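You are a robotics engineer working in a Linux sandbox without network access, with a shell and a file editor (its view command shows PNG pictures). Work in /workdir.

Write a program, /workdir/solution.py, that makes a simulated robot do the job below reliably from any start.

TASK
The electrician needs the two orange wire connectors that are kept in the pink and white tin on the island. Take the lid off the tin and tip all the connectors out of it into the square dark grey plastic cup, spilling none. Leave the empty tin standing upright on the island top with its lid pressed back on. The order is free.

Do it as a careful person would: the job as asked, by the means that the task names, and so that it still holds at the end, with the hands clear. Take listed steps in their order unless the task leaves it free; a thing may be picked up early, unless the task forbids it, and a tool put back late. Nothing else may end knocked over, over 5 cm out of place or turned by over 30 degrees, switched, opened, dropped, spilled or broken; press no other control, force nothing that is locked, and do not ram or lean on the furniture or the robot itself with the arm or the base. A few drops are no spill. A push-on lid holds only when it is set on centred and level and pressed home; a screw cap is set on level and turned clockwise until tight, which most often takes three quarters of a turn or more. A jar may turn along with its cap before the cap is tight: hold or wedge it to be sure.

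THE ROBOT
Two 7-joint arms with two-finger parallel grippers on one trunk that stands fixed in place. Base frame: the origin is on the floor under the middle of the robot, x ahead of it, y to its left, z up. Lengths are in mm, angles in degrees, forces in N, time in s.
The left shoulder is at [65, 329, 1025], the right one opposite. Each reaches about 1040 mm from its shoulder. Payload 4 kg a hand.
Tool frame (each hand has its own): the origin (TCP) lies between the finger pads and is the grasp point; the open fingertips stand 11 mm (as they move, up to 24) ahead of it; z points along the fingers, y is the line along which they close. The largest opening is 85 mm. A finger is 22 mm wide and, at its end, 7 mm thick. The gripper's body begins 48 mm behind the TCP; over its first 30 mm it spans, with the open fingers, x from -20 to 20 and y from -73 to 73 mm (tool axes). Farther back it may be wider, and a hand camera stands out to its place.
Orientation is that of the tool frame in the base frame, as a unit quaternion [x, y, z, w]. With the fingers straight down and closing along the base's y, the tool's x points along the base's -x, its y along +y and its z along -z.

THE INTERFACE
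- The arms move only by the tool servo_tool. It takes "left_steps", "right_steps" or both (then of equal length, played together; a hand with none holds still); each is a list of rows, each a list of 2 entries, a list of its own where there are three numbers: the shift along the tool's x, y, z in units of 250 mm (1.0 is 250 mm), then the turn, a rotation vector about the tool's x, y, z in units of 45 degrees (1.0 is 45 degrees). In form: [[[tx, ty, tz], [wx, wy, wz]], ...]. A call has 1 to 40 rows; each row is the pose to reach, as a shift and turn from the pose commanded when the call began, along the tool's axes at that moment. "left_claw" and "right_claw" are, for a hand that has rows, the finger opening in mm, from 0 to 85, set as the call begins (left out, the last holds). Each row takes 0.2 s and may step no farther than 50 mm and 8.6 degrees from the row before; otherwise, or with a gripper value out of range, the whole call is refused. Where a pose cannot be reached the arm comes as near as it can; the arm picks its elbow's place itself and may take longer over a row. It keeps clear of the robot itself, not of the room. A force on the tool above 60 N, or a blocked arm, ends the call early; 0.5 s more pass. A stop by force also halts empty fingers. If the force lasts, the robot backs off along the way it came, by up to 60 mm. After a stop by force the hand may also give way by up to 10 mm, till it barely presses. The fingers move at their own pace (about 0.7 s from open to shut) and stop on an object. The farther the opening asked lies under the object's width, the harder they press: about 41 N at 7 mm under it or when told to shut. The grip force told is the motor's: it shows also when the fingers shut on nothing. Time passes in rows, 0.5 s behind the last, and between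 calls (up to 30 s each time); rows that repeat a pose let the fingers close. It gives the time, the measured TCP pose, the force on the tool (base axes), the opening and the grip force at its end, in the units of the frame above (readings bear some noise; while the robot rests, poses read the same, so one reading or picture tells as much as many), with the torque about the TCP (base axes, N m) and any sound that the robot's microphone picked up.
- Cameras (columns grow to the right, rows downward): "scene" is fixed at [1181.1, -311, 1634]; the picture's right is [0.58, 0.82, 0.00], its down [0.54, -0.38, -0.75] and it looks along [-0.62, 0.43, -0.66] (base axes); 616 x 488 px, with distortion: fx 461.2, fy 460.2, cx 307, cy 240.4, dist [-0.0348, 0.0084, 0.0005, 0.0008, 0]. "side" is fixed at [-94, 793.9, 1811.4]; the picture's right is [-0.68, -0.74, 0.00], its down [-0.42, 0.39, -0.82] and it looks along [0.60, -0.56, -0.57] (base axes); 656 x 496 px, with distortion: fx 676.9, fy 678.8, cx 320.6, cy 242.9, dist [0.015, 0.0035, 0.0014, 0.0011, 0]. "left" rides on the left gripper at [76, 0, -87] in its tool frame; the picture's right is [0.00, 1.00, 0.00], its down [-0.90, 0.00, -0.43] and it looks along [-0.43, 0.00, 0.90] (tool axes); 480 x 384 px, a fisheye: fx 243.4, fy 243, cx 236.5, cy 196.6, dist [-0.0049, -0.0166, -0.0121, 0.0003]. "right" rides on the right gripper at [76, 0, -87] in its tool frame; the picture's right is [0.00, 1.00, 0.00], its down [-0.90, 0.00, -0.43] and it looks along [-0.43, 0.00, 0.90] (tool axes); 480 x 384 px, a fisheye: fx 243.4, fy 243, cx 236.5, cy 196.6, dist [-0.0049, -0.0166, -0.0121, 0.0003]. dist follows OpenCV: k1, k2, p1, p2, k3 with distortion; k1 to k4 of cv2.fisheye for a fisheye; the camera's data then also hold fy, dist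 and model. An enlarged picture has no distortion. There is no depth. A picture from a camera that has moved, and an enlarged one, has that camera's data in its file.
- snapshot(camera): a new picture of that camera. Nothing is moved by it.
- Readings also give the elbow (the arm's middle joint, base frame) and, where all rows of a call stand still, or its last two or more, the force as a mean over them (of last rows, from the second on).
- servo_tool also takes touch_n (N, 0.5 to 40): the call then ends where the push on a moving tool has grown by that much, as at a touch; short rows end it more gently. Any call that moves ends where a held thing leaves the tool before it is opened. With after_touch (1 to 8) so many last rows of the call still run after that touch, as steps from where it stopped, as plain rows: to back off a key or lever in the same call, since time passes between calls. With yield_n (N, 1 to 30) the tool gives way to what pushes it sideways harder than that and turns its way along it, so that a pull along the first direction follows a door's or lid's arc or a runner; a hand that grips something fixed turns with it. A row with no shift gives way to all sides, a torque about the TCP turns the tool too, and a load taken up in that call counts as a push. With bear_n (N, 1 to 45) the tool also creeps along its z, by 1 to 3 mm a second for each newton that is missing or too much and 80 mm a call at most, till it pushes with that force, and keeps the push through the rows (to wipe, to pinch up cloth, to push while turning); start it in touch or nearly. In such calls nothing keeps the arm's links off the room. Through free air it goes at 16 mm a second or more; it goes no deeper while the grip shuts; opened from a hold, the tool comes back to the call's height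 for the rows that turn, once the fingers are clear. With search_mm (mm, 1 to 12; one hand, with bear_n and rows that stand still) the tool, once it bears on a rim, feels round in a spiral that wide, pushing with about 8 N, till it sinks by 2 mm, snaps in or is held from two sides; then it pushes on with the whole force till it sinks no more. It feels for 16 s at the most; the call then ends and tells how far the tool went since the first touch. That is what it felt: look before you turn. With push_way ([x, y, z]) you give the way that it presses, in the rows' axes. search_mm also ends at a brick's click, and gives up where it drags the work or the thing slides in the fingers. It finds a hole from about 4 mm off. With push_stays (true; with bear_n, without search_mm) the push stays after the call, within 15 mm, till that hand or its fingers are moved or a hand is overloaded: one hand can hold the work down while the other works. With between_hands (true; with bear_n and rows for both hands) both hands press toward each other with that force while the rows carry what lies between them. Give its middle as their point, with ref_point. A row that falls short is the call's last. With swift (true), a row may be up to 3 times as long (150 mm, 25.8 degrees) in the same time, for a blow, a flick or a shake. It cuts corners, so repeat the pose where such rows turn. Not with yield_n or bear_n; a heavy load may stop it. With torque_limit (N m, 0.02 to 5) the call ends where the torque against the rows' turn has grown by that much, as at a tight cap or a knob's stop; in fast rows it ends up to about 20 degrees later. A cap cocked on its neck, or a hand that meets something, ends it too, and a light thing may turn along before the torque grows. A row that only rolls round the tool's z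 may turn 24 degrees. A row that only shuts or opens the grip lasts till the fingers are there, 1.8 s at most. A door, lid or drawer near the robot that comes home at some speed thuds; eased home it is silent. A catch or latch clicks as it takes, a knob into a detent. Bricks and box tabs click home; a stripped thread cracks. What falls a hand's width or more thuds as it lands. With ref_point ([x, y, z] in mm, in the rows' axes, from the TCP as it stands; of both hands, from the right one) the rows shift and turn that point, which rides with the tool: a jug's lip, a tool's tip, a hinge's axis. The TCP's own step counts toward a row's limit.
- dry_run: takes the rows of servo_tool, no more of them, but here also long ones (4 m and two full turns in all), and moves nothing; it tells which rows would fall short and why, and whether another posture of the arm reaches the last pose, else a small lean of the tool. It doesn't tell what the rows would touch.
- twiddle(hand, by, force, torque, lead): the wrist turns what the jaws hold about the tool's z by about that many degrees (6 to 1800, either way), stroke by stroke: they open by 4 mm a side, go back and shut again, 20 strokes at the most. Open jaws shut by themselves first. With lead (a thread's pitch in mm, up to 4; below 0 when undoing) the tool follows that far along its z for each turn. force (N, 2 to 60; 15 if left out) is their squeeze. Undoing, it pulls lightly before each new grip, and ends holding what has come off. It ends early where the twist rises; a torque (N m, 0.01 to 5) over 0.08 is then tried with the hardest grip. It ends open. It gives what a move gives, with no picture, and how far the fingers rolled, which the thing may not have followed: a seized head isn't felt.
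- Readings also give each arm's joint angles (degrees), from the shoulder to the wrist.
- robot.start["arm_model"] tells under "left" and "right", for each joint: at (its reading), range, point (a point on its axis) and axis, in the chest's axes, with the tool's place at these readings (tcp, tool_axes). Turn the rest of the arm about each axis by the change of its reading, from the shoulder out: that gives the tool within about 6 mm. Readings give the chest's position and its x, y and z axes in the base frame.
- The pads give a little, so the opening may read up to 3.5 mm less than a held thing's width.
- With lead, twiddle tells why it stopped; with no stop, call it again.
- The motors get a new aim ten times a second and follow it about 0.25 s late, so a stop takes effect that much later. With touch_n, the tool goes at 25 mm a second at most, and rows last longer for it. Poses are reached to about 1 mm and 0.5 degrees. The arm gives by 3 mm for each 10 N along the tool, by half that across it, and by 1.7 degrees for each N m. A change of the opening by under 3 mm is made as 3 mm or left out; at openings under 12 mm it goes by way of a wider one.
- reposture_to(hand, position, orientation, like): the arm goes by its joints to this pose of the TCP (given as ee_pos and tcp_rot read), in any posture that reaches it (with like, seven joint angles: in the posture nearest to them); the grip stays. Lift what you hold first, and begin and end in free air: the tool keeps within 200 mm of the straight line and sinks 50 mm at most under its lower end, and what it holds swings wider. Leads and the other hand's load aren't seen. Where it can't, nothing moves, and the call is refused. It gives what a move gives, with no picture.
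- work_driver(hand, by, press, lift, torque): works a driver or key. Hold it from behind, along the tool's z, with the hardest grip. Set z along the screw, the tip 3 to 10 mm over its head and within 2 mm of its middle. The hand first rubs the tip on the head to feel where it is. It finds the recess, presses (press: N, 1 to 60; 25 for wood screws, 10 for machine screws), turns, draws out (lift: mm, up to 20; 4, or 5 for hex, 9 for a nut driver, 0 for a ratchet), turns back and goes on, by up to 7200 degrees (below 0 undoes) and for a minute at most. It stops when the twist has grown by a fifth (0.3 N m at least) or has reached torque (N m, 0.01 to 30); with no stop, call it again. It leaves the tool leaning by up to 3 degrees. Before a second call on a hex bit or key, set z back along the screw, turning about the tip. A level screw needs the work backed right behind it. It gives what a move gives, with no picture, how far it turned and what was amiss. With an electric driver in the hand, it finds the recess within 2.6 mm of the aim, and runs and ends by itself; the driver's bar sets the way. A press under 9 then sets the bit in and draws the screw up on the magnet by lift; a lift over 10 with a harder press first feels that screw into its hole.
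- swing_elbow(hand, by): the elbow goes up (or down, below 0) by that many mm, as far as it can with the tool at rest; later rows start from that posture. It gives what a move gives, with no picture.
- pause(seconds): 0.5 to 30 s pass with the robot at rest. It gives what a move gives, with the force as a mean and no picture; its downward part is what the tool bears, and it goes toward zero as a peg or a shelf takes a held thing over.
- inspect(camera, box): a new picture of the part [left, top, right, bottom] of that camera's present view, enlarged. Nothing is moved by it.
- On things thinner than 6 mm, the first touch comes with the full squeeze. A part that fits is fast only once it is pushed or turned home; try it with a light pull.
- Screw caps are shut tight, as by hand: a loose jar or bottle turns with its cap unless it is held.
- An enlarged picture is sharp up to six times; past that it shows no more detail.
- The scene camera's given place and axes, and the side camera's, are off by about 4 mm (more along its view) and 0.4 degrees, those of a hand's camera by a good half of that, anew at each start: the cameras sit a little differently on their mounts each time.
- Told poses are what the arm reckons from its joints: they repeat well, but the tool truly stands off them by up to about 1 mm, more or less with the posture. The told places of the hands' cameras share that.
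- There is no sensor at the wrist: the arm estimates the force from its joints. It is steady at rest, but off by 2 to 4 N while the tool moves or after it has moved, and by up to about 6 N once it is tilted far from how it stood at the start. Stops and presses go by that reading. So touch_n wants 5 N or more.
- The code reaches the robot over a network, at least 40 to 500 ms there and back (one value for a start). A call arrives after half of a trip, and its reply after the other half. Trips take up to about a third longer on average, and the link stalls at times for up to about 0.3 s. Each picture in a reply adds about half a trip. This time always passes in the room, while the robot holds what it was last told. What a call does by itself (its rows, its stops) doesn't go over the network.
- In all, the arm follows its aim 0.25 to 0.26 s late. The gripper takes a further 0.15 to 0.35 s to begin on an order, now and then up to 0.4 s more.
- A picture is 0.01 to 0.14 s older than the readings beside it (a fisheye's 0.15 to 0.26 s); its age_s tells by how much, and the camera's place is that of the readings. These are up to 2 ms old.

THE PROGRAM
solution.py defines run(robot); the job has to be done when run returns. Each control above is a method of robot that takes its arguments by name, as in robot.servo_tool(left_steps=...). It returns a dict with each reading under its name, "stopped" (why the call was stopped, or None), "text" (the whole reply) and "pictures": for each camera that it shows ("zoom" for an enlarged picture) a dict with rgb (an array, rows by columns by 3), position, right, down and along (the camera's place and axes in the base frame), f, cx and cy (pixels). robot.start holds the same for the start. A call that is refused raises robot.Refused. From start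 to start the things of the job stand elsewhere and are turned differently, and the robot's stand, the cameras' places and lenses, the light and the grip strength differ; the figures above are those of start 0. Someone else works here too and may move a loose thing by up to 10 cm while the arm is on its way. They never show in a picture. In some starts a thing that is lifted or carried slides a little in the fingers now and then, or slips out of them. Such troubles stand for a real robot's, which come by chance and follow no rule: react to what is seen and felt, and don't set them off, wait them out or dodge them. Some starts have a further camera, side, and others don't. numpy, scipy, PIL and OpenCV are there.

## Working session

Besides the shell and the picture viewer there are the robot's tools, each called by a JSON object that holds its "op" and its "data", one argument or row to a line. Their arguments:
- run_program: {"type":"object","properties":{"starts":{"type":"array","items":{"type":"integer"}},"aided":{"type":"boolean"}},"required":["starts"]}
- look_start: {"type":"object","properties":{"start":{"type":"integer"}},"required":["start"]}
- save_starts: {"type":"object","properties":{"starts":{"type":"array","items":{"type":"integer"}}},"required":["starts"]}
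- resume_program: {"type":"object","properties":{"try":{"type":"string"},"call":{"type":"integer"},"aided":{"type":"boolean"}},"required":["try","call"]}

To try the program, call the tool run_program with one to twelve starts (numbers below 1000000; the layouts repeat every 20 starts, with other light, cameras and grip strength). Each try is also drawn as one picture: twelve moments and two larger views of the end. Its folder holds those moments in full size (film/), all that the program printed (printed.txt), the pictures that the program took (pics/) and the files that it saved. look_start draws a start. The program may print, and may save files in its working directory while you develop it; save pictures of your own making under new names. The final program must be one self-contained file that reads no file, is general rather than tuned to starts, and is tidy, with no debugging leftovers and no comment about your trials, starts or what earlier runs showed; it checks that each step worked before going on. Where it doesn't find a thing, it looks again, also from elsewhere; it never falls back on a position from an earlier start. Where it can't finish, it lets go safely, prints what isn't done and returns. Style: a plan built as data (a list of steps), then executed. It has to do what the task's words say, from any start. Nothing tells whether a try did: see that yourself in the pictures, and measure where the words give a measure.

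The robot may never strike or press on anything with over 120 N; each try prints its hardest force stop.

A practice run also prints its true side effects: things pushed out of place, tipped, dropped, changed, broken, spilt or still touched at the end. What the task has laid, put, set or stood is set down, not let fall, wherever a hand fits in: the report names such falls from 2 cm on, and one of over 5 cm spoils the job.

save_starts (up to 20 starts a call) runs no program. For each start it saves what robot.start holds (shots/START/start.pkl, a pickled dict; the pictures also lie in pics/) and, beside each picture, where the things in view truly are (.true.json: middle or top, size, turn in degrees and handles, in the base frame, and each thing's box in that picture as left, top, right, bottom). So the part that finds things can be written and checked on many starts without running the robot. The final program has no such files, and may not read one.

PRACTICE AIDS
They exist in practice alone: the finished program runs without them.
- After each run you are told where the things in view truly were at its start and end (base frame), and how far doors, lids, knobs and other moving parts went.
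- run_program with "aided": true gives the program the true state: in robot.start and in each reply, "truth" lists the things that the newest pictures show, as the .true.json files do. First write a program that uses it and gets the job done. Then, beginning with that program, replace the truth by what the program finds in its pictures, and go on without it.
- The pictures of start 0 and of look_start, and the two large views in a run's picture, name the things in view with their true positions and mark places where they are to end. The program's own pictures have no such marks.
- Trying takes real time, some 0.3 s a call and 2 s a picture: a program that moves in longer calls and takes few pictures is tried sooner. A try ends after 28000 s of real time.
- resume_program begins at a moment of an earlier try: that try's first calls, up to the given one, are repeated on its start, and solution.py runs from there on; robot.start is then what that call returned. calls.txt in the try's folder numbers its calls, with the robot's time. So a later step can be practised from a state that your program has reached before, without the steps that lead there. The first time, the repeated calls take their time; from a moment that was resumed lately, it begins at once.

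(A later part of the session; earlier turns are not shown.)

```bash
cd /workdir; cat src/5_job.py
```

```text
# ---------------------------------------------------------------------------- the job

Pour = namedtuple("Pour", "face dip posture azimuth side height")


class Job:
    """What is known of the things, and the steps that act on them."""

    def __init__(self, robot):
        self.rig = Rig(robot)
        self.room = Room(np.zeros(3))
        self.worker = self.helper = self.eyes = self.bare = None
        self.tin = self.cup = None
        self.home = None  # where the tin stood when its lid came off
        self.fallen = None  # the tin's pose while it lies on its side
        self.lid = None  # its pose while it lies on the island
        self.carried = self.grip = None  # the shape in the worker's hand, and its pose in the tool frame
        self.hold_azimuth = self.pour = None
        self.surveyed = self.sure = self.poured = self.askew = self.pressed = False
        self.covered = self.settled = True
        self.doubts = set()

    # ------------------------------------------------------------------ getting about

    def things(self, *without):
        known = {"tin": (self.tin, SHUT_TIN), "lid": (self.lid, LID), "cup": (self.cup, CUP)}
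        return [thing for name, thing in known.items() if thing[0] is not None and name not in without]

    def cost(self, hand, track, *without, load=()):
        """How awkward and how tight a track of joints is; the things named are left out."""
        if track is None:
            return np.inf
        arm = self.rig.arms[hand]
        return arm.strain(track) + crowding(self.room.gap(arm.balls(track, load), self.things(*without)))

    def best_posture(self, hand, pose, way_out=(), without=()):
        """Cost, and joints at the end of `way_out`, of the best posture that reaches `pose`."""
        arm, now = self.rig.arms[hand], self.rig.joints(hand)
        path = [pose] + subdivide([pose, *way_out], 45, 10)
        options = [(np.inf, None)]
        for q in arm.postures(pose):
            track = arm.follow(path, q)
            if track is not None:
                options.append((self.cost(hand, track, *without) + np.abs(track[-1] - now).max() / 5, track[-1]))
        return min(options, key=cost_of)

    def travel(self, hand, pose, q):
        """Bring the empty hand to `pose` in a posture like `q`, over whatever is in the way."""
        rig, arm = self.rig, self.rig.arms[hand]
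        rig.lift_elbow(hand)
        now, others = rig.joints(hand), rig.balls("left" if hand == "right" else "right")
        room_needed = min(45.0, self.room.gap(arm.balls([now, q]), self.things()) - 6)
        arm_needed = min(30.0, ball_gap(arm.balls([now, q]), others) - 6)
        for height in (0, HIGH - 100, HIGH - 50, HIGH, HIGH + 60):
            path = arm.sweep([now, arm.lifted(now, height), arm.lifted(q, height), q])[:-1] + [pose]
            track = arm.follow(path, now)
            if track is None or np.abs(track[-1] - q)[4:].max() > 0.8:
                continue
            swept = arm.balls(track)
            if self.room.gap(swept, self.things()) >= room_needed and ball_gap(swept, others) >= arm_needed:
                stopped = rig.glide(hand, simplified(path))
                if stopped and "fell short" not in stopped:
                    raise Trouble(stopped)
                rig.lift_elbow(hand)
                if not stopped and np.abs(rig.joints(hand) - q).max() < 0.9:
                    return
                break
        self.rise(hand)
        above = via = arm.lifted(q, HIGH)
        try:
            rig.reposture(hand, via)
        except Trouble:
            via = np.r_[now[0], above[1:]]  # the same posture, but on the side where the arm now is
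            rig.reposture(hand, via)
        rig.move(hand, simplified(arm.sweep([via, above, q])[:-1] + [pose]))

    def rise(self, hand):
        """Take a hand that is clear of things up to the height for travel."""
        arm, now = self.rig.arms[hand], self.rig.joints(hand)
        path = arm.sweep([now, arm.lifted(now, HIGH)])
        if path:
            self.rig.move(hand, simplified(path))

    def park(self, hand, toward):
        """Put a hand high and out of the other's way, pointing `toward` a place."""
        shoulder = self.rig.arms[hand].shoulder
        aside = np.sign(shoulder[1])
        place = shoulder + 380 * heading(aside * max(aside * azimuth_of(toward - shoulder), -10))
        place[2] = HIGH + 30
        pose = Pose(place, hand_axes(azimuth_of(toward - place), 30))
        _, q = self.best_posture(hand, pose)
        if q is None:
            raise Trouble(f"there is no place to rest the {hand} hand")
        self.travel(hand, pose, q)

    def carry(self, poses, **pace):
        """Take the carried thing through `poses`."""
        self.rig.move(self.worker, [pose @ self.grip.inverse for pose in poses], **pace)

    def open_hand(self, height):
        """The worker lets go of what it has set down and draws its fingers up."""
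        rig, hand = self.rig, self.worker
        rig.jaws(hand, OPEN)
        self.carried = None
        rig.move(hand, [rig.pose(hand).raised(height)], step=8)

    # ------------------------------------------------------------------ looking

    def look_down(self, point, short, dips=(70, 56, 42)):
        """Put the worker's camera at `point`, or up to `short` nearer to the shoulder."""
        azimuth = azimuth_of(point - self.rig.arms[self.worker].shoulder)
        options = []
        for back, dip, lift in product((0, short / 2, short), dips, (0, 50)):
            pose = eye_over(point - back * heading(azimuth) + lift * UP, azimuth, dip)
            cost, q = self.best_posture(self.worker, pose)
            options.append((cost + (dips[0] - dip) / 15 + back / 30 + lift / 25, pose, q))
            if options[-1][0] < 0.7:
                break
        _, pose, q = min(options, key=cost_of)
        if q is not None:
            self.travel(self.worker, pose, q)
        return q is not None

    def find(self, shapes, guess):
        """A sighting from straight above of one of `shapes`, sought at `guess` and then round it."""
        for place in [guess] + [guess.shifted(150 * heading(azimuth)) for azimuth in range(0, 360, 72)]:
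            for _ in range(3):
                sighting = self.look_down(place.p + LOOK_HEIGHT * UP, 90) and self.eyes.locate(shapes, place, 140)
                if not sighting:
                    break
                if flat_distance(sighting.pose.p, place.p) < 30:
                    return sighting
                place = upright(sighting)
        raise Trouble(f"no {' or '.join(shape.name for shape in shapes)} was found")

    def check_place(self, shape, expected, tolerance, least=None):
        """Measure a thing from where the worker is; it must still stand about where expected."""
        sighting = self.eyes.locate([shape], expected, max(40, tolerance), least)
        if not sighting or max(upright(sighting, expected.yaw).gap_to(expected)) > tolerance:
            raise Trouble(f"the {shape.name} is not where it was")
        return upright(sighting, expected.yaw)

    def check_grip(self):
        """Measure how the carried thing sits in the worker's hand."""
        grip = self.rig.holds(self.worker, self.carried.width) and self.eyes.in_hand(self.carried, self.grip)
        if not grip:
            raise Trouble(f"the {self.carried.name} has slipped")
        self.grip = grip

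    def likely_places(self):
        """Where the tin may be: by the first pictures, then by new ones as the hands look about."""
        yield from pink_places(self.rig.robot.start["pictures"].values())
        for azimuth, hand in product((0, 40, -40), self.rig.arms):
            self.park(hand, 800 * heading(azimuth))
            yield from pink_places([Eyes(self.rig, camera).picture() for camera in (hand, "scene")])

    def spot_tin(self):
        """Find the tin roughly; the arm nearer to it becomes the worker."""
        arms = self.rig.arms
        for place in self.likely_places():
            self.worker, self.helper = sorted(arms, key=lambda hand: flat_distance(arms[hand].shoulder, place.p))
            self.eyes = Eyes(self.rig, self.worker)
            self.park(self.helper, place.p)
            sighting = self.look_down(place.p + SURVEY_HEIGHT * UP, 120) and self.eyes.locate([SHUT_TIN], place, 140)
            if sighting:
                self.tin = upright(sighting)
                return
        raise Trouble("the tin was not found")

    def glimpses(self):
        """Three pictures from close together, beginning where the worker is."""
        here, pictures = self.rig.pose(self.worker), [self.eyes.picture()]
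        for back, aside in ((55, 0), (25, 50)):
            self.rig.move(self.worker, [here.shifted(aside * heading(here.yaw + 90) - back * heading(here.yaw))])
            pictures.append(self.eyes.picture())
        return pictures

    def survey(self):
        """Look round the tin for the cup, for what else stands there, and for bare places."""
        outward = azimuth_of(self.tin.p - self.rig.arms[self.worker].shoulder)
        pictures, tins, cups = [], [self.tin], []
        for ahead, aside in ((-90, 110), (90, 0), (-90, -110), (60, -280), (60, 280)):
            point = self.tin.p + ahead * heading(outward) + aside * heading(outward + 90) + SURVEY_HEIGHT * UP
            if (len(pictures) < 9 or not cups) and self.look_down(point, 120, dips=(58, 44)):
                pictures += self.glimpses()
                tin = seek_standing(pictures[-3], SHUT_TIN, self.tin, 140)
                cup = seek_standing(pictures[-3], CUP, self.tin, 420)
                tins += [upright(tin)] if tin.quality >= 0.55 else []
                cups += [cup] if cup.quality >= 0.6 else []
        if not cups:
            raise Trouble("the cup was not found")
        self.tin = self.home = tins[-1]
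        self.cup = upright(max(cups, key=lambda cup: cup.quality))
        self.eyes.offset += pad_offset(pictures, self.rig.pose(self.worker))
        pictures = without_hand(pictures)
        points = np.vstack([raised_points(pictures[k:k + 3]) for k in range(0, len(pictures), 3)])
        for pose, shape in [(tin, SHUT_TIN) for tin in tins] + [(upright(cup), CUP) for cup in cups]:
            points = points[shape.distances(pose, points) > 0.21 * shape.width]
        self.room = Room(self.tin.p, without_strays(points, 28.0, 80))
        self.bare = bare_places(pictures, self.tin.p)
        self.surveyed = True

    def take_stock(self):
        """See where the tin stands or lies, and whether the lid is on it or where else."""
        sighting = self.find([SHUT_TIN, OPEN_TIN, FALLEN_TIN], self.tin)
        self.tin, self.covered = upright(sighting), sighting.shape is SHUT_TIN
        self.fallen = fallen_pose(self.eyes.picture(), sighting.pose) if sighting.shape is FALLEN_TIN else None
        if self.fallen and not self.poured:
            self.doubts.add("the tin fell over before it was emptied, so a connector may be spilt")
        self.lid = None if self.covered else upright(self.find([LID], self.lid or self.tin))
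        self.sure = True

    # ------------------------------------------------------------------ after a slip

    def tin_in_place(self):
        astray = self.fallen or flat_distance(self.tin.p, self.home.p) > 15 or (self.poured and not self.settled)
        return self.covered or not astray

    def fetch_tin(self):
        """Stand the open tin in its old place. One that lies too far out for that is first laid there crosswise."""
        rig, hand, arm = self.rig, self.worker, self.rig.arms[self.worker]
        self.cup, self.pour = upright(self.find([CUP], self.cup)), None
        outward = azimuth_of(self.home.p - arm.shoulder)
        crosswise = [lying(*self.home.p[:2], outward + turn) for turn in (-90, 90)]
        goals = dict.fromkeys((25, 12, 0), quarter_turns(self.home))
        if self.fallen and all(max(self.fallen.gap_to(goal)) > 20 for goal in crosswise):
            goals |= dict.fromkeys((-25, -45), crosswise)
        options = []
        for start, dip in product([self.fallen] if self.fallen else quarter_turns(self.tin), goals):
            grip = side_grip(Pose(np.zeros(3)), 0, dip)
            for q, goal, height in product(arm.postures(start.raised(130) @ grip), goals[dip], (40, 130, 220)):
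                way = [start.raised(130), start, start.raised(height), goal.raised(height), goal, goal.raised(100)]
                way = [pose @ grip for pose in way]
                path = subdivide(way, 45, 10)
                aloft = tin_balls([pose @ grip.inverse for pose in subdivide(way[2:4], 30, 10)])
                cost = self.cost(hand, arm.follow(path, q), "tin") + crowding(self.room.gap(aloft, self.things("tin")))
                options.append((cost + len(path) / 4 - dip / 3, start, way, q))
        start, way, q = cheapest(options, "there is no way to take the tin where it is")
        self.travel(hand, way[0], q)
        self.grip_tin(start, way[1])
        rig.move(hand, way[2:4], step=20, turn=5)
        self.tin = self.home
        self.set_down(way[4])

    # ------------------------------------------------------------------ taking the lid off

    def steady_tin(self):
        """The helper takes the tin by its waist while the worker watches from above."""
        rig, options = self.rig, []
        for azimuth, height in product(self.tin.yaw + 90 * np.arange(4), (95, 55)):
            grip = side_grip(self.tin, azimuth, HOLD_DIP)
            before = grip.shifted(-80 * grip.R[:, 2])
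            waiting = before.shifted(150 * UP - 70 * heading(azimuth))
            top = lid_grip(self.tin.raised(LID_SEAT), azimuth)
            hold_cost, hold_q = self.best_posture(self.helper, grip, [before, waiting], ["tin"])
            top_cost, top_q = self.best_posture(self.worker, top, [top.raised(height)], ["tin"])
            if hold_q is not None and top_q is not None:
                apart = ball_gap(rig.arms[self.helper].balls([hold_q]), rig.arms[self.worker].balls([top_q]))
                cost = hold_cost + top_cost + crowding(apart) - height / 20
                options.append((cost, azimuth, waiting, hold_q, top.raised(height), top_q))
        self.hold_azimuth, waiting, hold_q, watch, top_q = cheapest(options, "the two hands cannot both reach the tin")
        self.travel(self.worker, watch, top_q)
        self.travel(self.helper, waiting, hold_q)

        self.tin = self.check_place(SHUT_TIN, self.tin, 20)
        grip = side_grip(self.tin, nearest_face(self.tin, self.hold_azimuth), HOLD_DIP)
        rig.move(self.helper, [grip.shifted(-80 * grip.R[:, 2])], step=25)
        self.tin = self.check_place(SHUT_TIN, self.tin, 4)
        if rig.feel(self.helper, grip, force=8, step=5):
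            raise Trouble("the helper's fingers met the tin")
        self.tin = self.check_place(SHUT_TIN, self.tin, 8)
        rig.jaws(self.helper, TIN_WIDTH - 10)
        if not rig.holds(self.helper, TIN_WIDTH):
            raise Trouble("the helper's fingers did not close on the tin")

    def grip_lid(self, lid, azimuth):
        """Lower the worker's fingers round the lid, which leaves them little room, and grip it."""
        rig, hand = self.rig, self.worker
        grip = lid_grip(lid, nearest_face(lid, azimuth))
        across, offset = grip.R[:, 1], 0.0
        for _ in range(6):
            aim = grip.shifted(offset * across)
            rig.move(hand, [aim.raised(26)], step=15)
            unloaded = rig.moment(hand)
            if not rig.feel(hand, aim, force=8) or rig.pose(hand).p[2] < aim.p[2] + 4:
                break
            rig.stay(hand, 3, bear_n=12)
            offset += 1.5 * np.sign((rig.moment(hand) - unloaded) @ np.cross(across, UP))
        else:
            raise Trouble("the fingers did not go down round the lid")
        rig.jaws(hand, LID_WIDTH - 10)
        if not rig.holds(hand, LID_WIDTH):
            raise Trouble("the fingers did not close on the lid")
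        self.grip = rig.pose(hand).inverse @ Pose(lid.p, turning(UP, nearest_face(lid, azimuth)))

    def pull_lid(self):
        rig, hand = self.rig, self.worker
        self.tin = self.home = self.check_place(SHUT_TIN, self.tin, 10)
        self.grip_lid(self.tin.raised(LID_SEAT), self.hold_azimuth)
        start = rig.pose(hand)
        rig.move(hand, [start.raised(25)], step=4)
        self.carried, self.covered, self.askew = LID, False, False
        rig.move(hand, [start.raised(45)], step=15)
        self.check_grip()

    def lay_lid_down(self):
        rig, hand, arm = self.rig, self.worker, self.rig.arms[self.worker]
        here, helper = rig.pose(hand), rig.balls(self.helper)
        options = []
        for place, rise in product(self.bare, (0, 70)):
            if not 135 < flat_distance(place, self.tin.p) < 380 or flat_distance(place, self.cup.p) < 150:
                continue
            down = Pose(place + LID_GRIP_HEIGHT * UP, here.R)
            way = [here.raised(rise), down.raised(here.p[2] + rise - down.p[2])]
            track = arm.follow(subdivide([here, *way, down], 30, 8), rig.joints(hand))
            if track is not None:
                swept, lowering = arm.balls(track, LID_BALLS), arm.balls(track[-4:], LID_BALLS)
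                tight = min(self.room.gap(swept, self.things("tin", "lid"), floor=0), ball_gap(lowering, helper),
                            self.room.gap(lowering, self.things("lid"), floor=0))
                cost = arm.strain(track) + crowding(tight) + flat_distance(place, self.tin.p) / 100 + rise / 25
                options.append((cost, way, down))
        way, down = cheapest(options, "there is no free place for the lid")
        self.lid = standing(*down.p[:2], (down @ self.grip).yaw)
        rig.move(hand, [*way, down.raised(35)], step=25)
        if not rig.feel(hand, down.raised(-5)):
            raise Trouble("the lid did not meet the island")
        self.open_hand(30)
        rig.move(hand, way[1:])

    def release_tin(self):
        rig, hand = self.rig, self.helper
        rig.jaws(hand, OPEN)
        here = rig.pose(hand)
        before = here.shifted(-80 * here.R[:, 2])
        rig.move(hand, [before], step=20)
        rig.move(hand, [before.shifted(150 * UP - 70 * heading(azimuth_of(here.R[:, 2])))])
        self.park(hand, self.cup.p)

    # ------------------------------------------------------------------ pouring

    def pour_path(self, tin, grip, pour):
        """The tin's poses from where it stands to above the cup, and from there to fully tipped."""
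        tipping = [pouring_tin(self.cup, grip, pour.azimuth, pour.side, tilt) for tilt in np.linspace(0, POUR_TILT, 15)]
        lifted = tin.raised(pour.height - tin.p[2])
        return [tin, lifted, tipping[0].raised(pour.height - tipping[0].p[2]), tipping[0]], tipping

    def choose_pour(self):
        hand, arm = self.worker, self.rig.arms[self.worker]
        grips = []
        for face, dip in product(self.tin.yaw + 90 * np.arange(4), (25.0, 33.0)):
            tool = side_grip(self.tin, face, dip)
            for q in arm.postures(tool):
                track = arm.follow(subdivide([tool, tool.raised(1), tool.raised(130)], 45, 8), q)
                if track is not None:
                    grips.append((self.cost(hand, track, "tin") + (dip - 25) / 8, face, dip, track))
        outward = azimuth_of(self.cup.p - arm.shoulder)
        best = (np.inf, None)
        for grip_cost, face, dip, rising in sorted(grips, key=cost_of):
            tin = standing(*self.tin.p[:2], face)
            grip = tin.inverse @ side_grip(tin, face, dip)
            for swing, side, height in product((0, -25, 25, -50, 50), (1, -1), (130, 220)):
                cost = grip_cost + abs(swing) / 50 + (height - 130) / 45
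                if cost >= best[0]:
                    continue
                pour = Pour(face, dip, rising[-1], outward + swing, side, ISLAND_TOP + height)
                carrying, tipping = self.pour_path(tin, grip, pour)
                path = subdivide(carrying[1:], 40, 10) + tipping[1:]
                track = arm.follow([pose @ grip for pose in path], rising[-1])
                if track is not None:
                    balls = np.vstack([arm.balls(track), tin_balls(path)])
                    cost += arm.strain(track) + crowding(self.room.gap(balls))
                    cost += crowding(self.room.gap(arm.balls(track), self.things("tin")), 15)
                    best = min(best, (cost, pour), key=cost_of)
        return cheapest([best], "no way to pour is within reach")[0]

    def take_tin(self):
        rig, hand = self.rig, self.worker
        self.cup = upright(self.find([CUP], self.cup))
        self.tin = upright(self.find([OPEN_TIN], self.tin))
        self.pour = self.choose_pour()
        self.tin = standing(*self.tin.p[:2], self.pour.face)
        self.travel(hand, side_grip(self.tin, self.pour.face, self.pour.dip).raised(130), self.pour.posture)
        for tolerance in (20, 6):
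            self.tin = self.check_place(OPEN_TIN, self.tin, tolerance)
            tool = side_grip(self.tin, self.tin.yaw, self.pour.dip)
            rig.move(hand, [tool.raised(88)], step=15)
        self.grip_tin(self.tin, tool)
        self.check_grip()

    def grip_tin(self, tin, tool):
        rig, hand = self.rig, self.worker
        if rig.feel(hand, tool, force=8, step=5):
            raise Trouble("a finger met the tin")
        rig.jaws(hand, TIN_WIDTH - 10)
        if not rig.holds(hand, TIN_WIDTH):
            raise Trouble("the fingers did not close on the tin")
        self.carried, self.grip = OPEN_TIN, rig.pose(hand).inverse @ tin
        self.settled = False

    def set_down(self, tool):
        """Lower the tin till it touches the island, with the tool about at that pose, and let go."""
        if not self.rig.feel(self.worker, tool.raised(-20), step=4):
            raise Trouble("the tin did not meet the island")
        self.settled = True
        self.open_hand(100)

    def empty_tin(self):
        """Tip the tin over the cup. Part way, before anything slides, the camera sees into both."""
        carrying, tipping = self.pour_path(self.tin, self.grip.inverse, self.pour)
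        self.carry(carrying[1:2], step=15)
        self.check_grip()
        if self.grip.inverse.p[2] > TIN_HEIGHT - 30:
            raise Trouble("the tin has slid too far down in the fingers")
        self.carry(carrying[2:] + tipping[1:7], step=25, turn=6)
        self.check_grip()
        for _ in range(2):
            self.check_place(CUP, self.cup, 13, least=0.42)
            self.carry(tipping[7:], step=15, turn=3)
            self.rig.stay(self.worker, 5)
            self.carry(tipping[-2:5:-1], step=25, turn=6)
            self.check_grip()
            self.poured = orange_share(self.eyes.picture(), OPEN_TIN, self.rig.pose(self.worker) @ self.grip) < 0.01
            if self.poured:
                return

    def stand_tin(self):
        """Right the tin, however far it is tipped, and set it down where it stood."""
        now = self.rig.pose(self.worker) @ self.grip
        carrying, tipping = self.pour_path(self.tin, self.grip.inverse, self.pour)
        if flat_distance(now.p, self.tin.p) > 25:
            way_back = [pose for pose in tipping[::-1] if pose.R[2, 2] > now.R[2, 2] + 0.02]
            self.carry(way_back + (carrying[2:0:-1] if way_back else carrying[1:2]), step=25, turn=6)
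            self.grip = self.eyes.in_hand(OPEN_TIN, self.grip) or self.grip
            self.carry([self.tin.raised(CUP_HEIGHT + 10)], step=20)
        self.set_down(self.tin @ self.grip.inverse)

    def check_cup(self):
        self.cup = upright(self.find([CUP], self.cup))
        filled = orange_share(self.eyes.picture(), CUP, self.cup) > 0.003
        if not (filled or self.poured):
            raise Trouble("the connectors are still in the tin")
        if not (filled and self.poured):
            self.doubts.add("the tin may not be empty" if filled else "no connector can be seen in the cup")
        self.poured = True
        self.tin = upright(self.find([OPEN_TIN], self.tin))

    # ------------------------------------------------------------------ putting the lid back

    def take_lid(self):
        """Pick the lid up and bring it to where the camera sees the tin past it."""
        rig, hand, arm = self.rig, self.worker, self.rig.arms[self.worker]
        options = []
        for azimuth in self.lid.yaw + 90 * np.arange(4):
            grip = lid_grip(self.lid, azimuth)
            onto = lid_grip(self.tin.raised(LID_SEAT), nearest_face(self.tin, azimuth))
            sight = eye_over(self.tin.p + SIGHT_HEIGHT * UP, onto.yaw)
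            cost, q = self.best_posture(hand, grip.raised(35), [grip.raised(150)], ["lid"])
            for rise in (0, 70) if q is not None else ():
                way = [grip.raised(150 + rise), sight.raised(rise)]
                track = arm.follow(subdivide([grip.raised(150), *way, sight, onto.raised(45), onto], 30, 8), q)
                options.append((cost + self.cost(hand, track, "tin", "lid", load=LID_BALLS) + rise / 25, azimuth, way, q))
        azimuth, way, q = cheapest(options, "there is no way to take the lid to the tin")
        self.lid = standing(*self.lid.p[:2], azimuth)
        self.travel(hand, lid_grip(self.lid, azimuth).raised(150), q)
        self.lid = self.check_place(LID, self.lid, 25)
        rig.move(hand, [lid_grip(self.lid, self.lid.yaw).raised(55)], step=30)
        self.lid = self.check_place(LID, self.lid, 8)
        self.grip_lid(self.lid, azimuth)
        self.carried = LID
        self.check_grip()
        rig.move(hand, way[:1], step=15)
        self.check_grip()
        rig.move(hand, way[1:], step=25)

    def set_lid_on(self):
        """Measure the tin past the held lid and lower the lid till it touches, round the rim."""
        rig, hand = self.rig, self.worker
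        self.tin = standing(*self.tin.p[:2], nearest_face(self.tin, (rig.pose(hand) @ self.grip).yaw))
        for _ in range(4):
            rig.move(hand, [eye_over(self.tin.p + SIGHT_HEIGHT * UP, self.tin.yaw)], step=25)
            self.check_grip()
            expected, self.tin = self.tin, self.check_place(OPEN_TIN, self.tin, 120)
            if max(self.tin.gap_to(expected)) > 15:
                continue
            seat = self.tin.raised(LID_SEAT)
            self.carry([seat.raised(45), seat.raised(28)], step=20)
            touched = rig.feel(hand, seat.raised(-6) @ self.grip.inverse, step=2)
            if touched and (rig.pose(hand) @ self.grip).p[2] < seat.p[2] + 10:
                self.open_hand(55)
                self.lid, self.covered = None, True
                return
            self.carry([seat.raised(45)], step=8)
        raise Trouble("the lid did not go down round the tin's rim")

    def press_lid(self):
        """Press on the middle of the lid with the shut fingertips till it has snapped home."""
        rig, hand = self.rig, self.worker
        options = []
        for azimuth in self.tin.yaw + 90 * np.arange(4):
            top = lid_grip(self.tin.raised(LID_SEAT), azimuth)
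            options.append((*self.best_posture(hand, top.raised(25), [top.raised(55)], ["tin"]), top))
        q, top = cheapest(options, "the tin is out of reach")
        if flat_distance(rig.pose(hand).p, top.p) > 12 or rig.pose(hand).p[2] > top.p[2] + 80:
            self.travel(hand, top.raised(55), q)
        self.tin = self.check_place(SHUT_TIN, self.tin, 15)
        rig.jaws(hand, 0)
        top = Pose(self.tin.p + (SHUT_TIN.height + SHUT_FINGERTIP) * UP, hand_axes(rig.pose(hand).yaw, 90))
        rig.move(hand, [top.raised(15)], step=20)
        if not rig.feel(hand, top.raised(-8)):
            raise Trouble("the fingertips did not meet the lid")
        for force in (15, 30, 42):
            if force <= 30 or rig.last_heard("pop", "snap") != "snap":
                rig.stay(hand, 5, bear_n=force)
        rig.glide(hand, [top.raised(15)], step=5)
        rig.move(hand, [top.raised(30)], step=10, **{f"{hand}_claw": OPEN})
        self.askew = rig.last_heard("pop", "snap") != "snap"
        if self.askew:
            raise Trouble("the lid did not snap home")
        self.tin = self.check_place(SHUT_TIN, self.tin, 15)
        self.pressed = True

    # ------------------------------------------------------------------ letting go

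    def holding(self):
        return self.carried is not None and self.rig.holds(self.worker, self.carried.width)

    def put_back(self):
        if self.holding() and self.carried is LID:
            self.lay_lid_down()
        elif self.holding() and self.pour:
            self.stand_tin()

    def lower_in_place(self):
        if self.holding():
            here = self.rig.pose(self.worker)
            self.rig.feel(self.worker, here.raised(ISLAND_TOP + 10 - here.p[2]), step=4)

    def clear_worker(self):
        low = ISLAND_TOP + TIN_HEIGHT + 45 - self.rig.pose(self.worker).p[2]
        if low > 0 or self.rig.opening(self.worker) < OPEN - 2:
            self.open_hand(max(low, 0.0))
        self.rise(self.worker)

    def clear_helper(self):
        if self.rig.pose(self.helper).p[2] < ISLAND_TOP + TIN_HEIGHT:
            self.release_tin()
```

```bash
cd /workdir; cat src/6_plan.py; cat dev/devlog.py
```

```text
# ---------------------------------------------------------------------------- the plan

Stage = namedtuple("Stage", "goal done steps")

PLAN = [
    Stage("survey the island", lambda job: job.surveyed,
          [Job.spot_tin, Job.survey]),
    Stage("find the tin and its lid", lambda job: job.sure,
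          [Job.take_stock]),
    Stage("bring the open tin back to its place", Job.tin_in_place,
          [Job.fetch_tin, Job.take_stock]),
    Stage("take the lid off", lambda job: not job.covered or (job.poured and not job.askew),
          [Job.steady_tin, Job.pull_lid, Job.lay_lid_down, Job.release_tin]),
    Stage("tip the connectors into the cup", lambda job: job.poured,
          [Job.take_tin, Job.empty_tin, Job.stand_tin, Job.check_cup]),
    Stage("set the lid on the empty tin", lambda job: job.poured and job.covered,
          [Job.take_lid, Job.set_lid_on]),
    Stage("press the lid home", lambda job: job.pressed,
          [Job.press_lid, Job.clear_worker]),
]
LETTING_GO = [Job.put_back, Job.lower_in_place, Job.clear_worker, Job.clear_helper]
MOST_ATTEMPTS = 8  # at any one stage


def let_go(job):
    """Set down whatever is held and take both hands clear, as far as that can be done."""
    for step in LETTING_GO if job.worker else []:
        try:
            step(job)
        except Trouble as trouble:
            print(f"While letting go: {trouble}")


def run(robot):
    """Carry out the first stage that is not done, till none is left; after a trouble, look afresh."""
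    job, attempts = Job(robot), Counter()
    while (undone := [stage for stage in PLAN if not stage.done(job)]) and attempts[undone[0].goal] < MOST_ATTEMPTS:
        attempts[undone[0].goal] += 1
        try:
            for step in undone[0].steps:
                step(job)
        except Trouble as trouble:
            print(f"Could not {undone[0].goal}: {trouble}")
            job.sure = False
            let_go(job)
    if undone:
        print("Not done: " + "; ".join(stage.goal for stage in undone))
    elif job.doubts:
        print("The tin is shut again, but " + "; ".join(sorted(job.doubts)))
    else:
        print("Done: the connectors are in the cup and the empty tin stands shut.")


# ================================================================ development logging
import pickle, time as _time
TRUTH = {}; N = [0]; _print = print
def LOG(*a):
    with open('log.txt', 'a') as f: _print(*a, file=f)
def print(*a):
    LOG(*a); _print(*a)
def _r(v, n=1): return str(np.round(np.asarray(v, float), n).tolist()).replace(', ', ',')
def _truth(t):
    return ' '.join(f"{x['name'][-3:]}{[int(round(v)) for v in x['centre']]}y{x['yaw']:.0f}t{x['tilt']}".replace(' ', '') for x in t if x['name'] in ('tea tin', 'lid', 'parts cup') or 'conn' in x['name'])
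_call = Rig.call; CALLS = [0]; LAST = {}
def call(self, control, **a):
    r = _call(self, control, **a); CALLS[0] += 1
    t = r.get('truth', [])
    for x in t: TRUTH[x['name']] = x
    if control in ('servo_tool', 'reposture_to', 'swing_elbow'):
        h = 'left' if ('left_steps' in a or a.get('hand') == 'left') else 'right'
        o = {k: v for k, v in a.items() if 'steps' not in k and k not in ('position', 'orientation', 'like', 'hand')}
        LOG(f"  #{CALLS[0]} {r['time_s']} {control[:3]} {h[0]} {o or ''} p={r[h+'_ee_pos']} F={r[h+'_ft_force']} M={r[h+'_moment']} w={r[h+'_gripper_width']} q={np.round(r[h+'_joint angles']).astype(int).tolist()} {(r['stopped'] or '')[:110]} {r.get('heard','')} | {_truth(t)}".replace(', ', ','))
    elif control in ('snapshot', 'inspect'):
        LAST['zoom'] = r['pictures'].get('zoom')
        if control == 'snapshot': LAST['pic'] = list(r['pictures'].values())[0]
    return r
Rig.call = call
def _save(kind, eyes, **d):
    N[0] += 1; P = eyes.rig.pose(eyes.hand)
    pickle.dump(dict(kind=kind, hand=eyes.hand, tool=(P.p, P.R), opening=eyes.rig.opening(eyes.hand), truth=dict(TRUTH), offset=eyes.offset, **LAST, **d), open(f'rec{N[0]:02d}_{kind}.pkl', 'wb'))
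_NM = {'cup': 'parts cup', 'shut tin': 'lid', 'open tin': 'tea tin', 'fallen tin': 'tea tin', 'lid': 'lid'}
_locate = Eyes.locate
def locate(self, shapes, guess, reach, least=None):
    s = _locate(self, shapes, guess, reach, least); shape = s.shape if s else shapes[0]; t = TRUTH.get(_NM[shape.name])
    _save('locate', self, shape=shape.name, guess=(guess.p, guess.R), found=s and (s.pose.p, s.pose.R))
    LOG(f"   rec{N[0]} locate {shape.name}: " + (f"{_r(s.pose.p)} y{s.pose.yaw:.1f} q={s.quality:.2f} moved={_r(s.pose.p[:2]-guess.p[:2])}" + (f" err={_r(s.pose.p[:2]-t['centre'][:2])} {nearest_face(s.pose,t['yaw'])-t['yaw']:.1f}" if t else '') if s else 'NONE'))
    return s
Eyes.locate = locate
_in_hand = Eyes.in_hand
def in_hand(self, shape, grip):
    g = _in_hand(self, shape, grip); _save('inhand', self, shape=shape.name, grip=(grip.p, grip.R), found=g and (g.p, g.R))
    d = g and grip.inverse @ g
    LOG(f"   rec{N[0]} in_hand {shape.name}: " + (f"change={_r(d.p)} {_r(Rotation.from_matrix(d.R).as_rotvec(degrees=True))} tool_in_thing={_r(g.inverse.p)}" if g else 'NONE'))
    return g
Eyes.in_hand = in_hand
def _wrap(name, show):
    f = globals()[name]
    def g(*a, **k):
        v = f(*a, **k); LOG(f"   {name}: {show(v)}"); return v
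    globals()[name] = g
_wrap('orange_share', lambda v: round(v, 4)); _wrap('pad_offset', lambda v: round(v, 2)); _wrap('raised_points', len); _wrap('bare_places', len)
_wrap('pink_places', lambda v: [_r(p.p[:2], 0) for p in v])
_cheapest = cheapest
def cheapest(options, lack):
    import sys
    who = sys._getframe(1).f_code.co_name; c = min([o[0] for o in options], default=np.inf)
    if who == 'choose_pour': LAST['pour'] = c
    else: LOG(f"   {who} cost {c:.1f} of {len(options)} cpu={_time.process_time():.0f}")
    return _cheapest(options, lack)
_choose = Job.choose_pour
def choose_pour(self):
    p = _choose(self); LOG(f"   pour cost {LAST.pop('pour'):.1f} face {p.face:.0f} dip {p.dip} az {p.azimuth:.0f} side {p.side} h {p.height}"); return p
Job.choose_pour = choose_pour
_Room = Room.__init__
def _init(self, middle, points=()):
    _Room(self, middle, points); LAST['points'] = np.array(points)
Room.__init__ = _init
_without = without_hand
def without_hand(pictures):
    pickle.dump((pictures, dict(TRUTH)), open('survey.pkl', 'wb')); return _without(pictures)
def _step(f):
    def g(job):
        LOG('STEP', f.__name__, f'cpu={_time.process_time():.0f}'); f(job)
        if f.__name__ == 'survey': pickle.dump((LAST.pop('points'), job.bare, job.tin.p, job.cup.p), open('room.pkl', 'wb'))
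    return g
for _stage in PLAN: _stage.steps[:] = map(_step, _stage.steps)
LETTING_GO[:] = map(_step, LETTING_GO)
_fallen_pose = fallen_pose
def fallen_pose(picture, label):
    v = _fallen_pose(picture, label); N[0] += 1
    pickle.dump(dict(kind='fallen', pic=picture, label=(label.p, label.R), truth=dict(TRUTH)), open(f'rec{N[0]:02d}_fallen.pkl', 'wb'))
    LOG(f"   rec{N[0]} fallen_pose centre={_r(v.carry(56.5 * UP))} mouth={azimuth_of(v.R[:, 2]):.1f}"); return v

# true clearance of the hand and its load from the things that are not part of the job
JOB = []
_job_init = Job.__init__
def job_init(self, robot): _job_init(self, robot); JOB.append(self)
Job.__init__ = job_init
_glide = Rig.glide
def glide(self, hand, poses, **k):
    import sys
    job = JOB[0]; poses = list(poses); path = subdivide([self.pose(hand)] + poses, 10, 4)
    B = np.vstack([HAND_BALLS] + ([LID_BALLS] if job.carried is LID and hand == job.worker else []))
    balls = np.vstack([np.c_[p.carry(B[:, :3]), B[:, 3]] for p in path])
    if job.carried is OPEN_TIN and hand == job.worker: balls = np.vstack([balls, tin_balls([p @ job.grip for p in path])])
    for n, t in TRUTH.items():
        if 'size' not in t or 'centre' not in t or n in ('tea tin', 'lid') or 'conn' in n or 'island' in n or t['centre'][2] < 890: continue
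        L = standing(*t['centre'][:2], t['yaw']).inverse.carry(balls[:, :3]); h = np.array(t['size']) / 2
        parts = [(h[:2], t['centre'][2] + h[2] - 890)] if 'glue' not in n else [(h[:2], 130), (np.array([14, 14]), 160), (np.array([5, 5]), 185)]
        g = min((np.hypot(np.linalg.norm(np.maximum(np.abs(L[:, :2]) - a + min(a) * .5, 0), axis=1).clip(min(a) * .5) - min(a) * .5, np.maximum(L[:, 2] - top, 0)) - balls[:, 3]).min() for a, top in parts)
        if g < 22:
            f = sys._getframe(1)
            while f.f_code.co_name in ('move', 'feel', 'carry'): f = f.f_back
            LOG(f"   NEAR {n} {g:.0f} in {f.f_code.co_name}")
    return _glide(self, hand, poses, **k)
Rig.glide = glide
```

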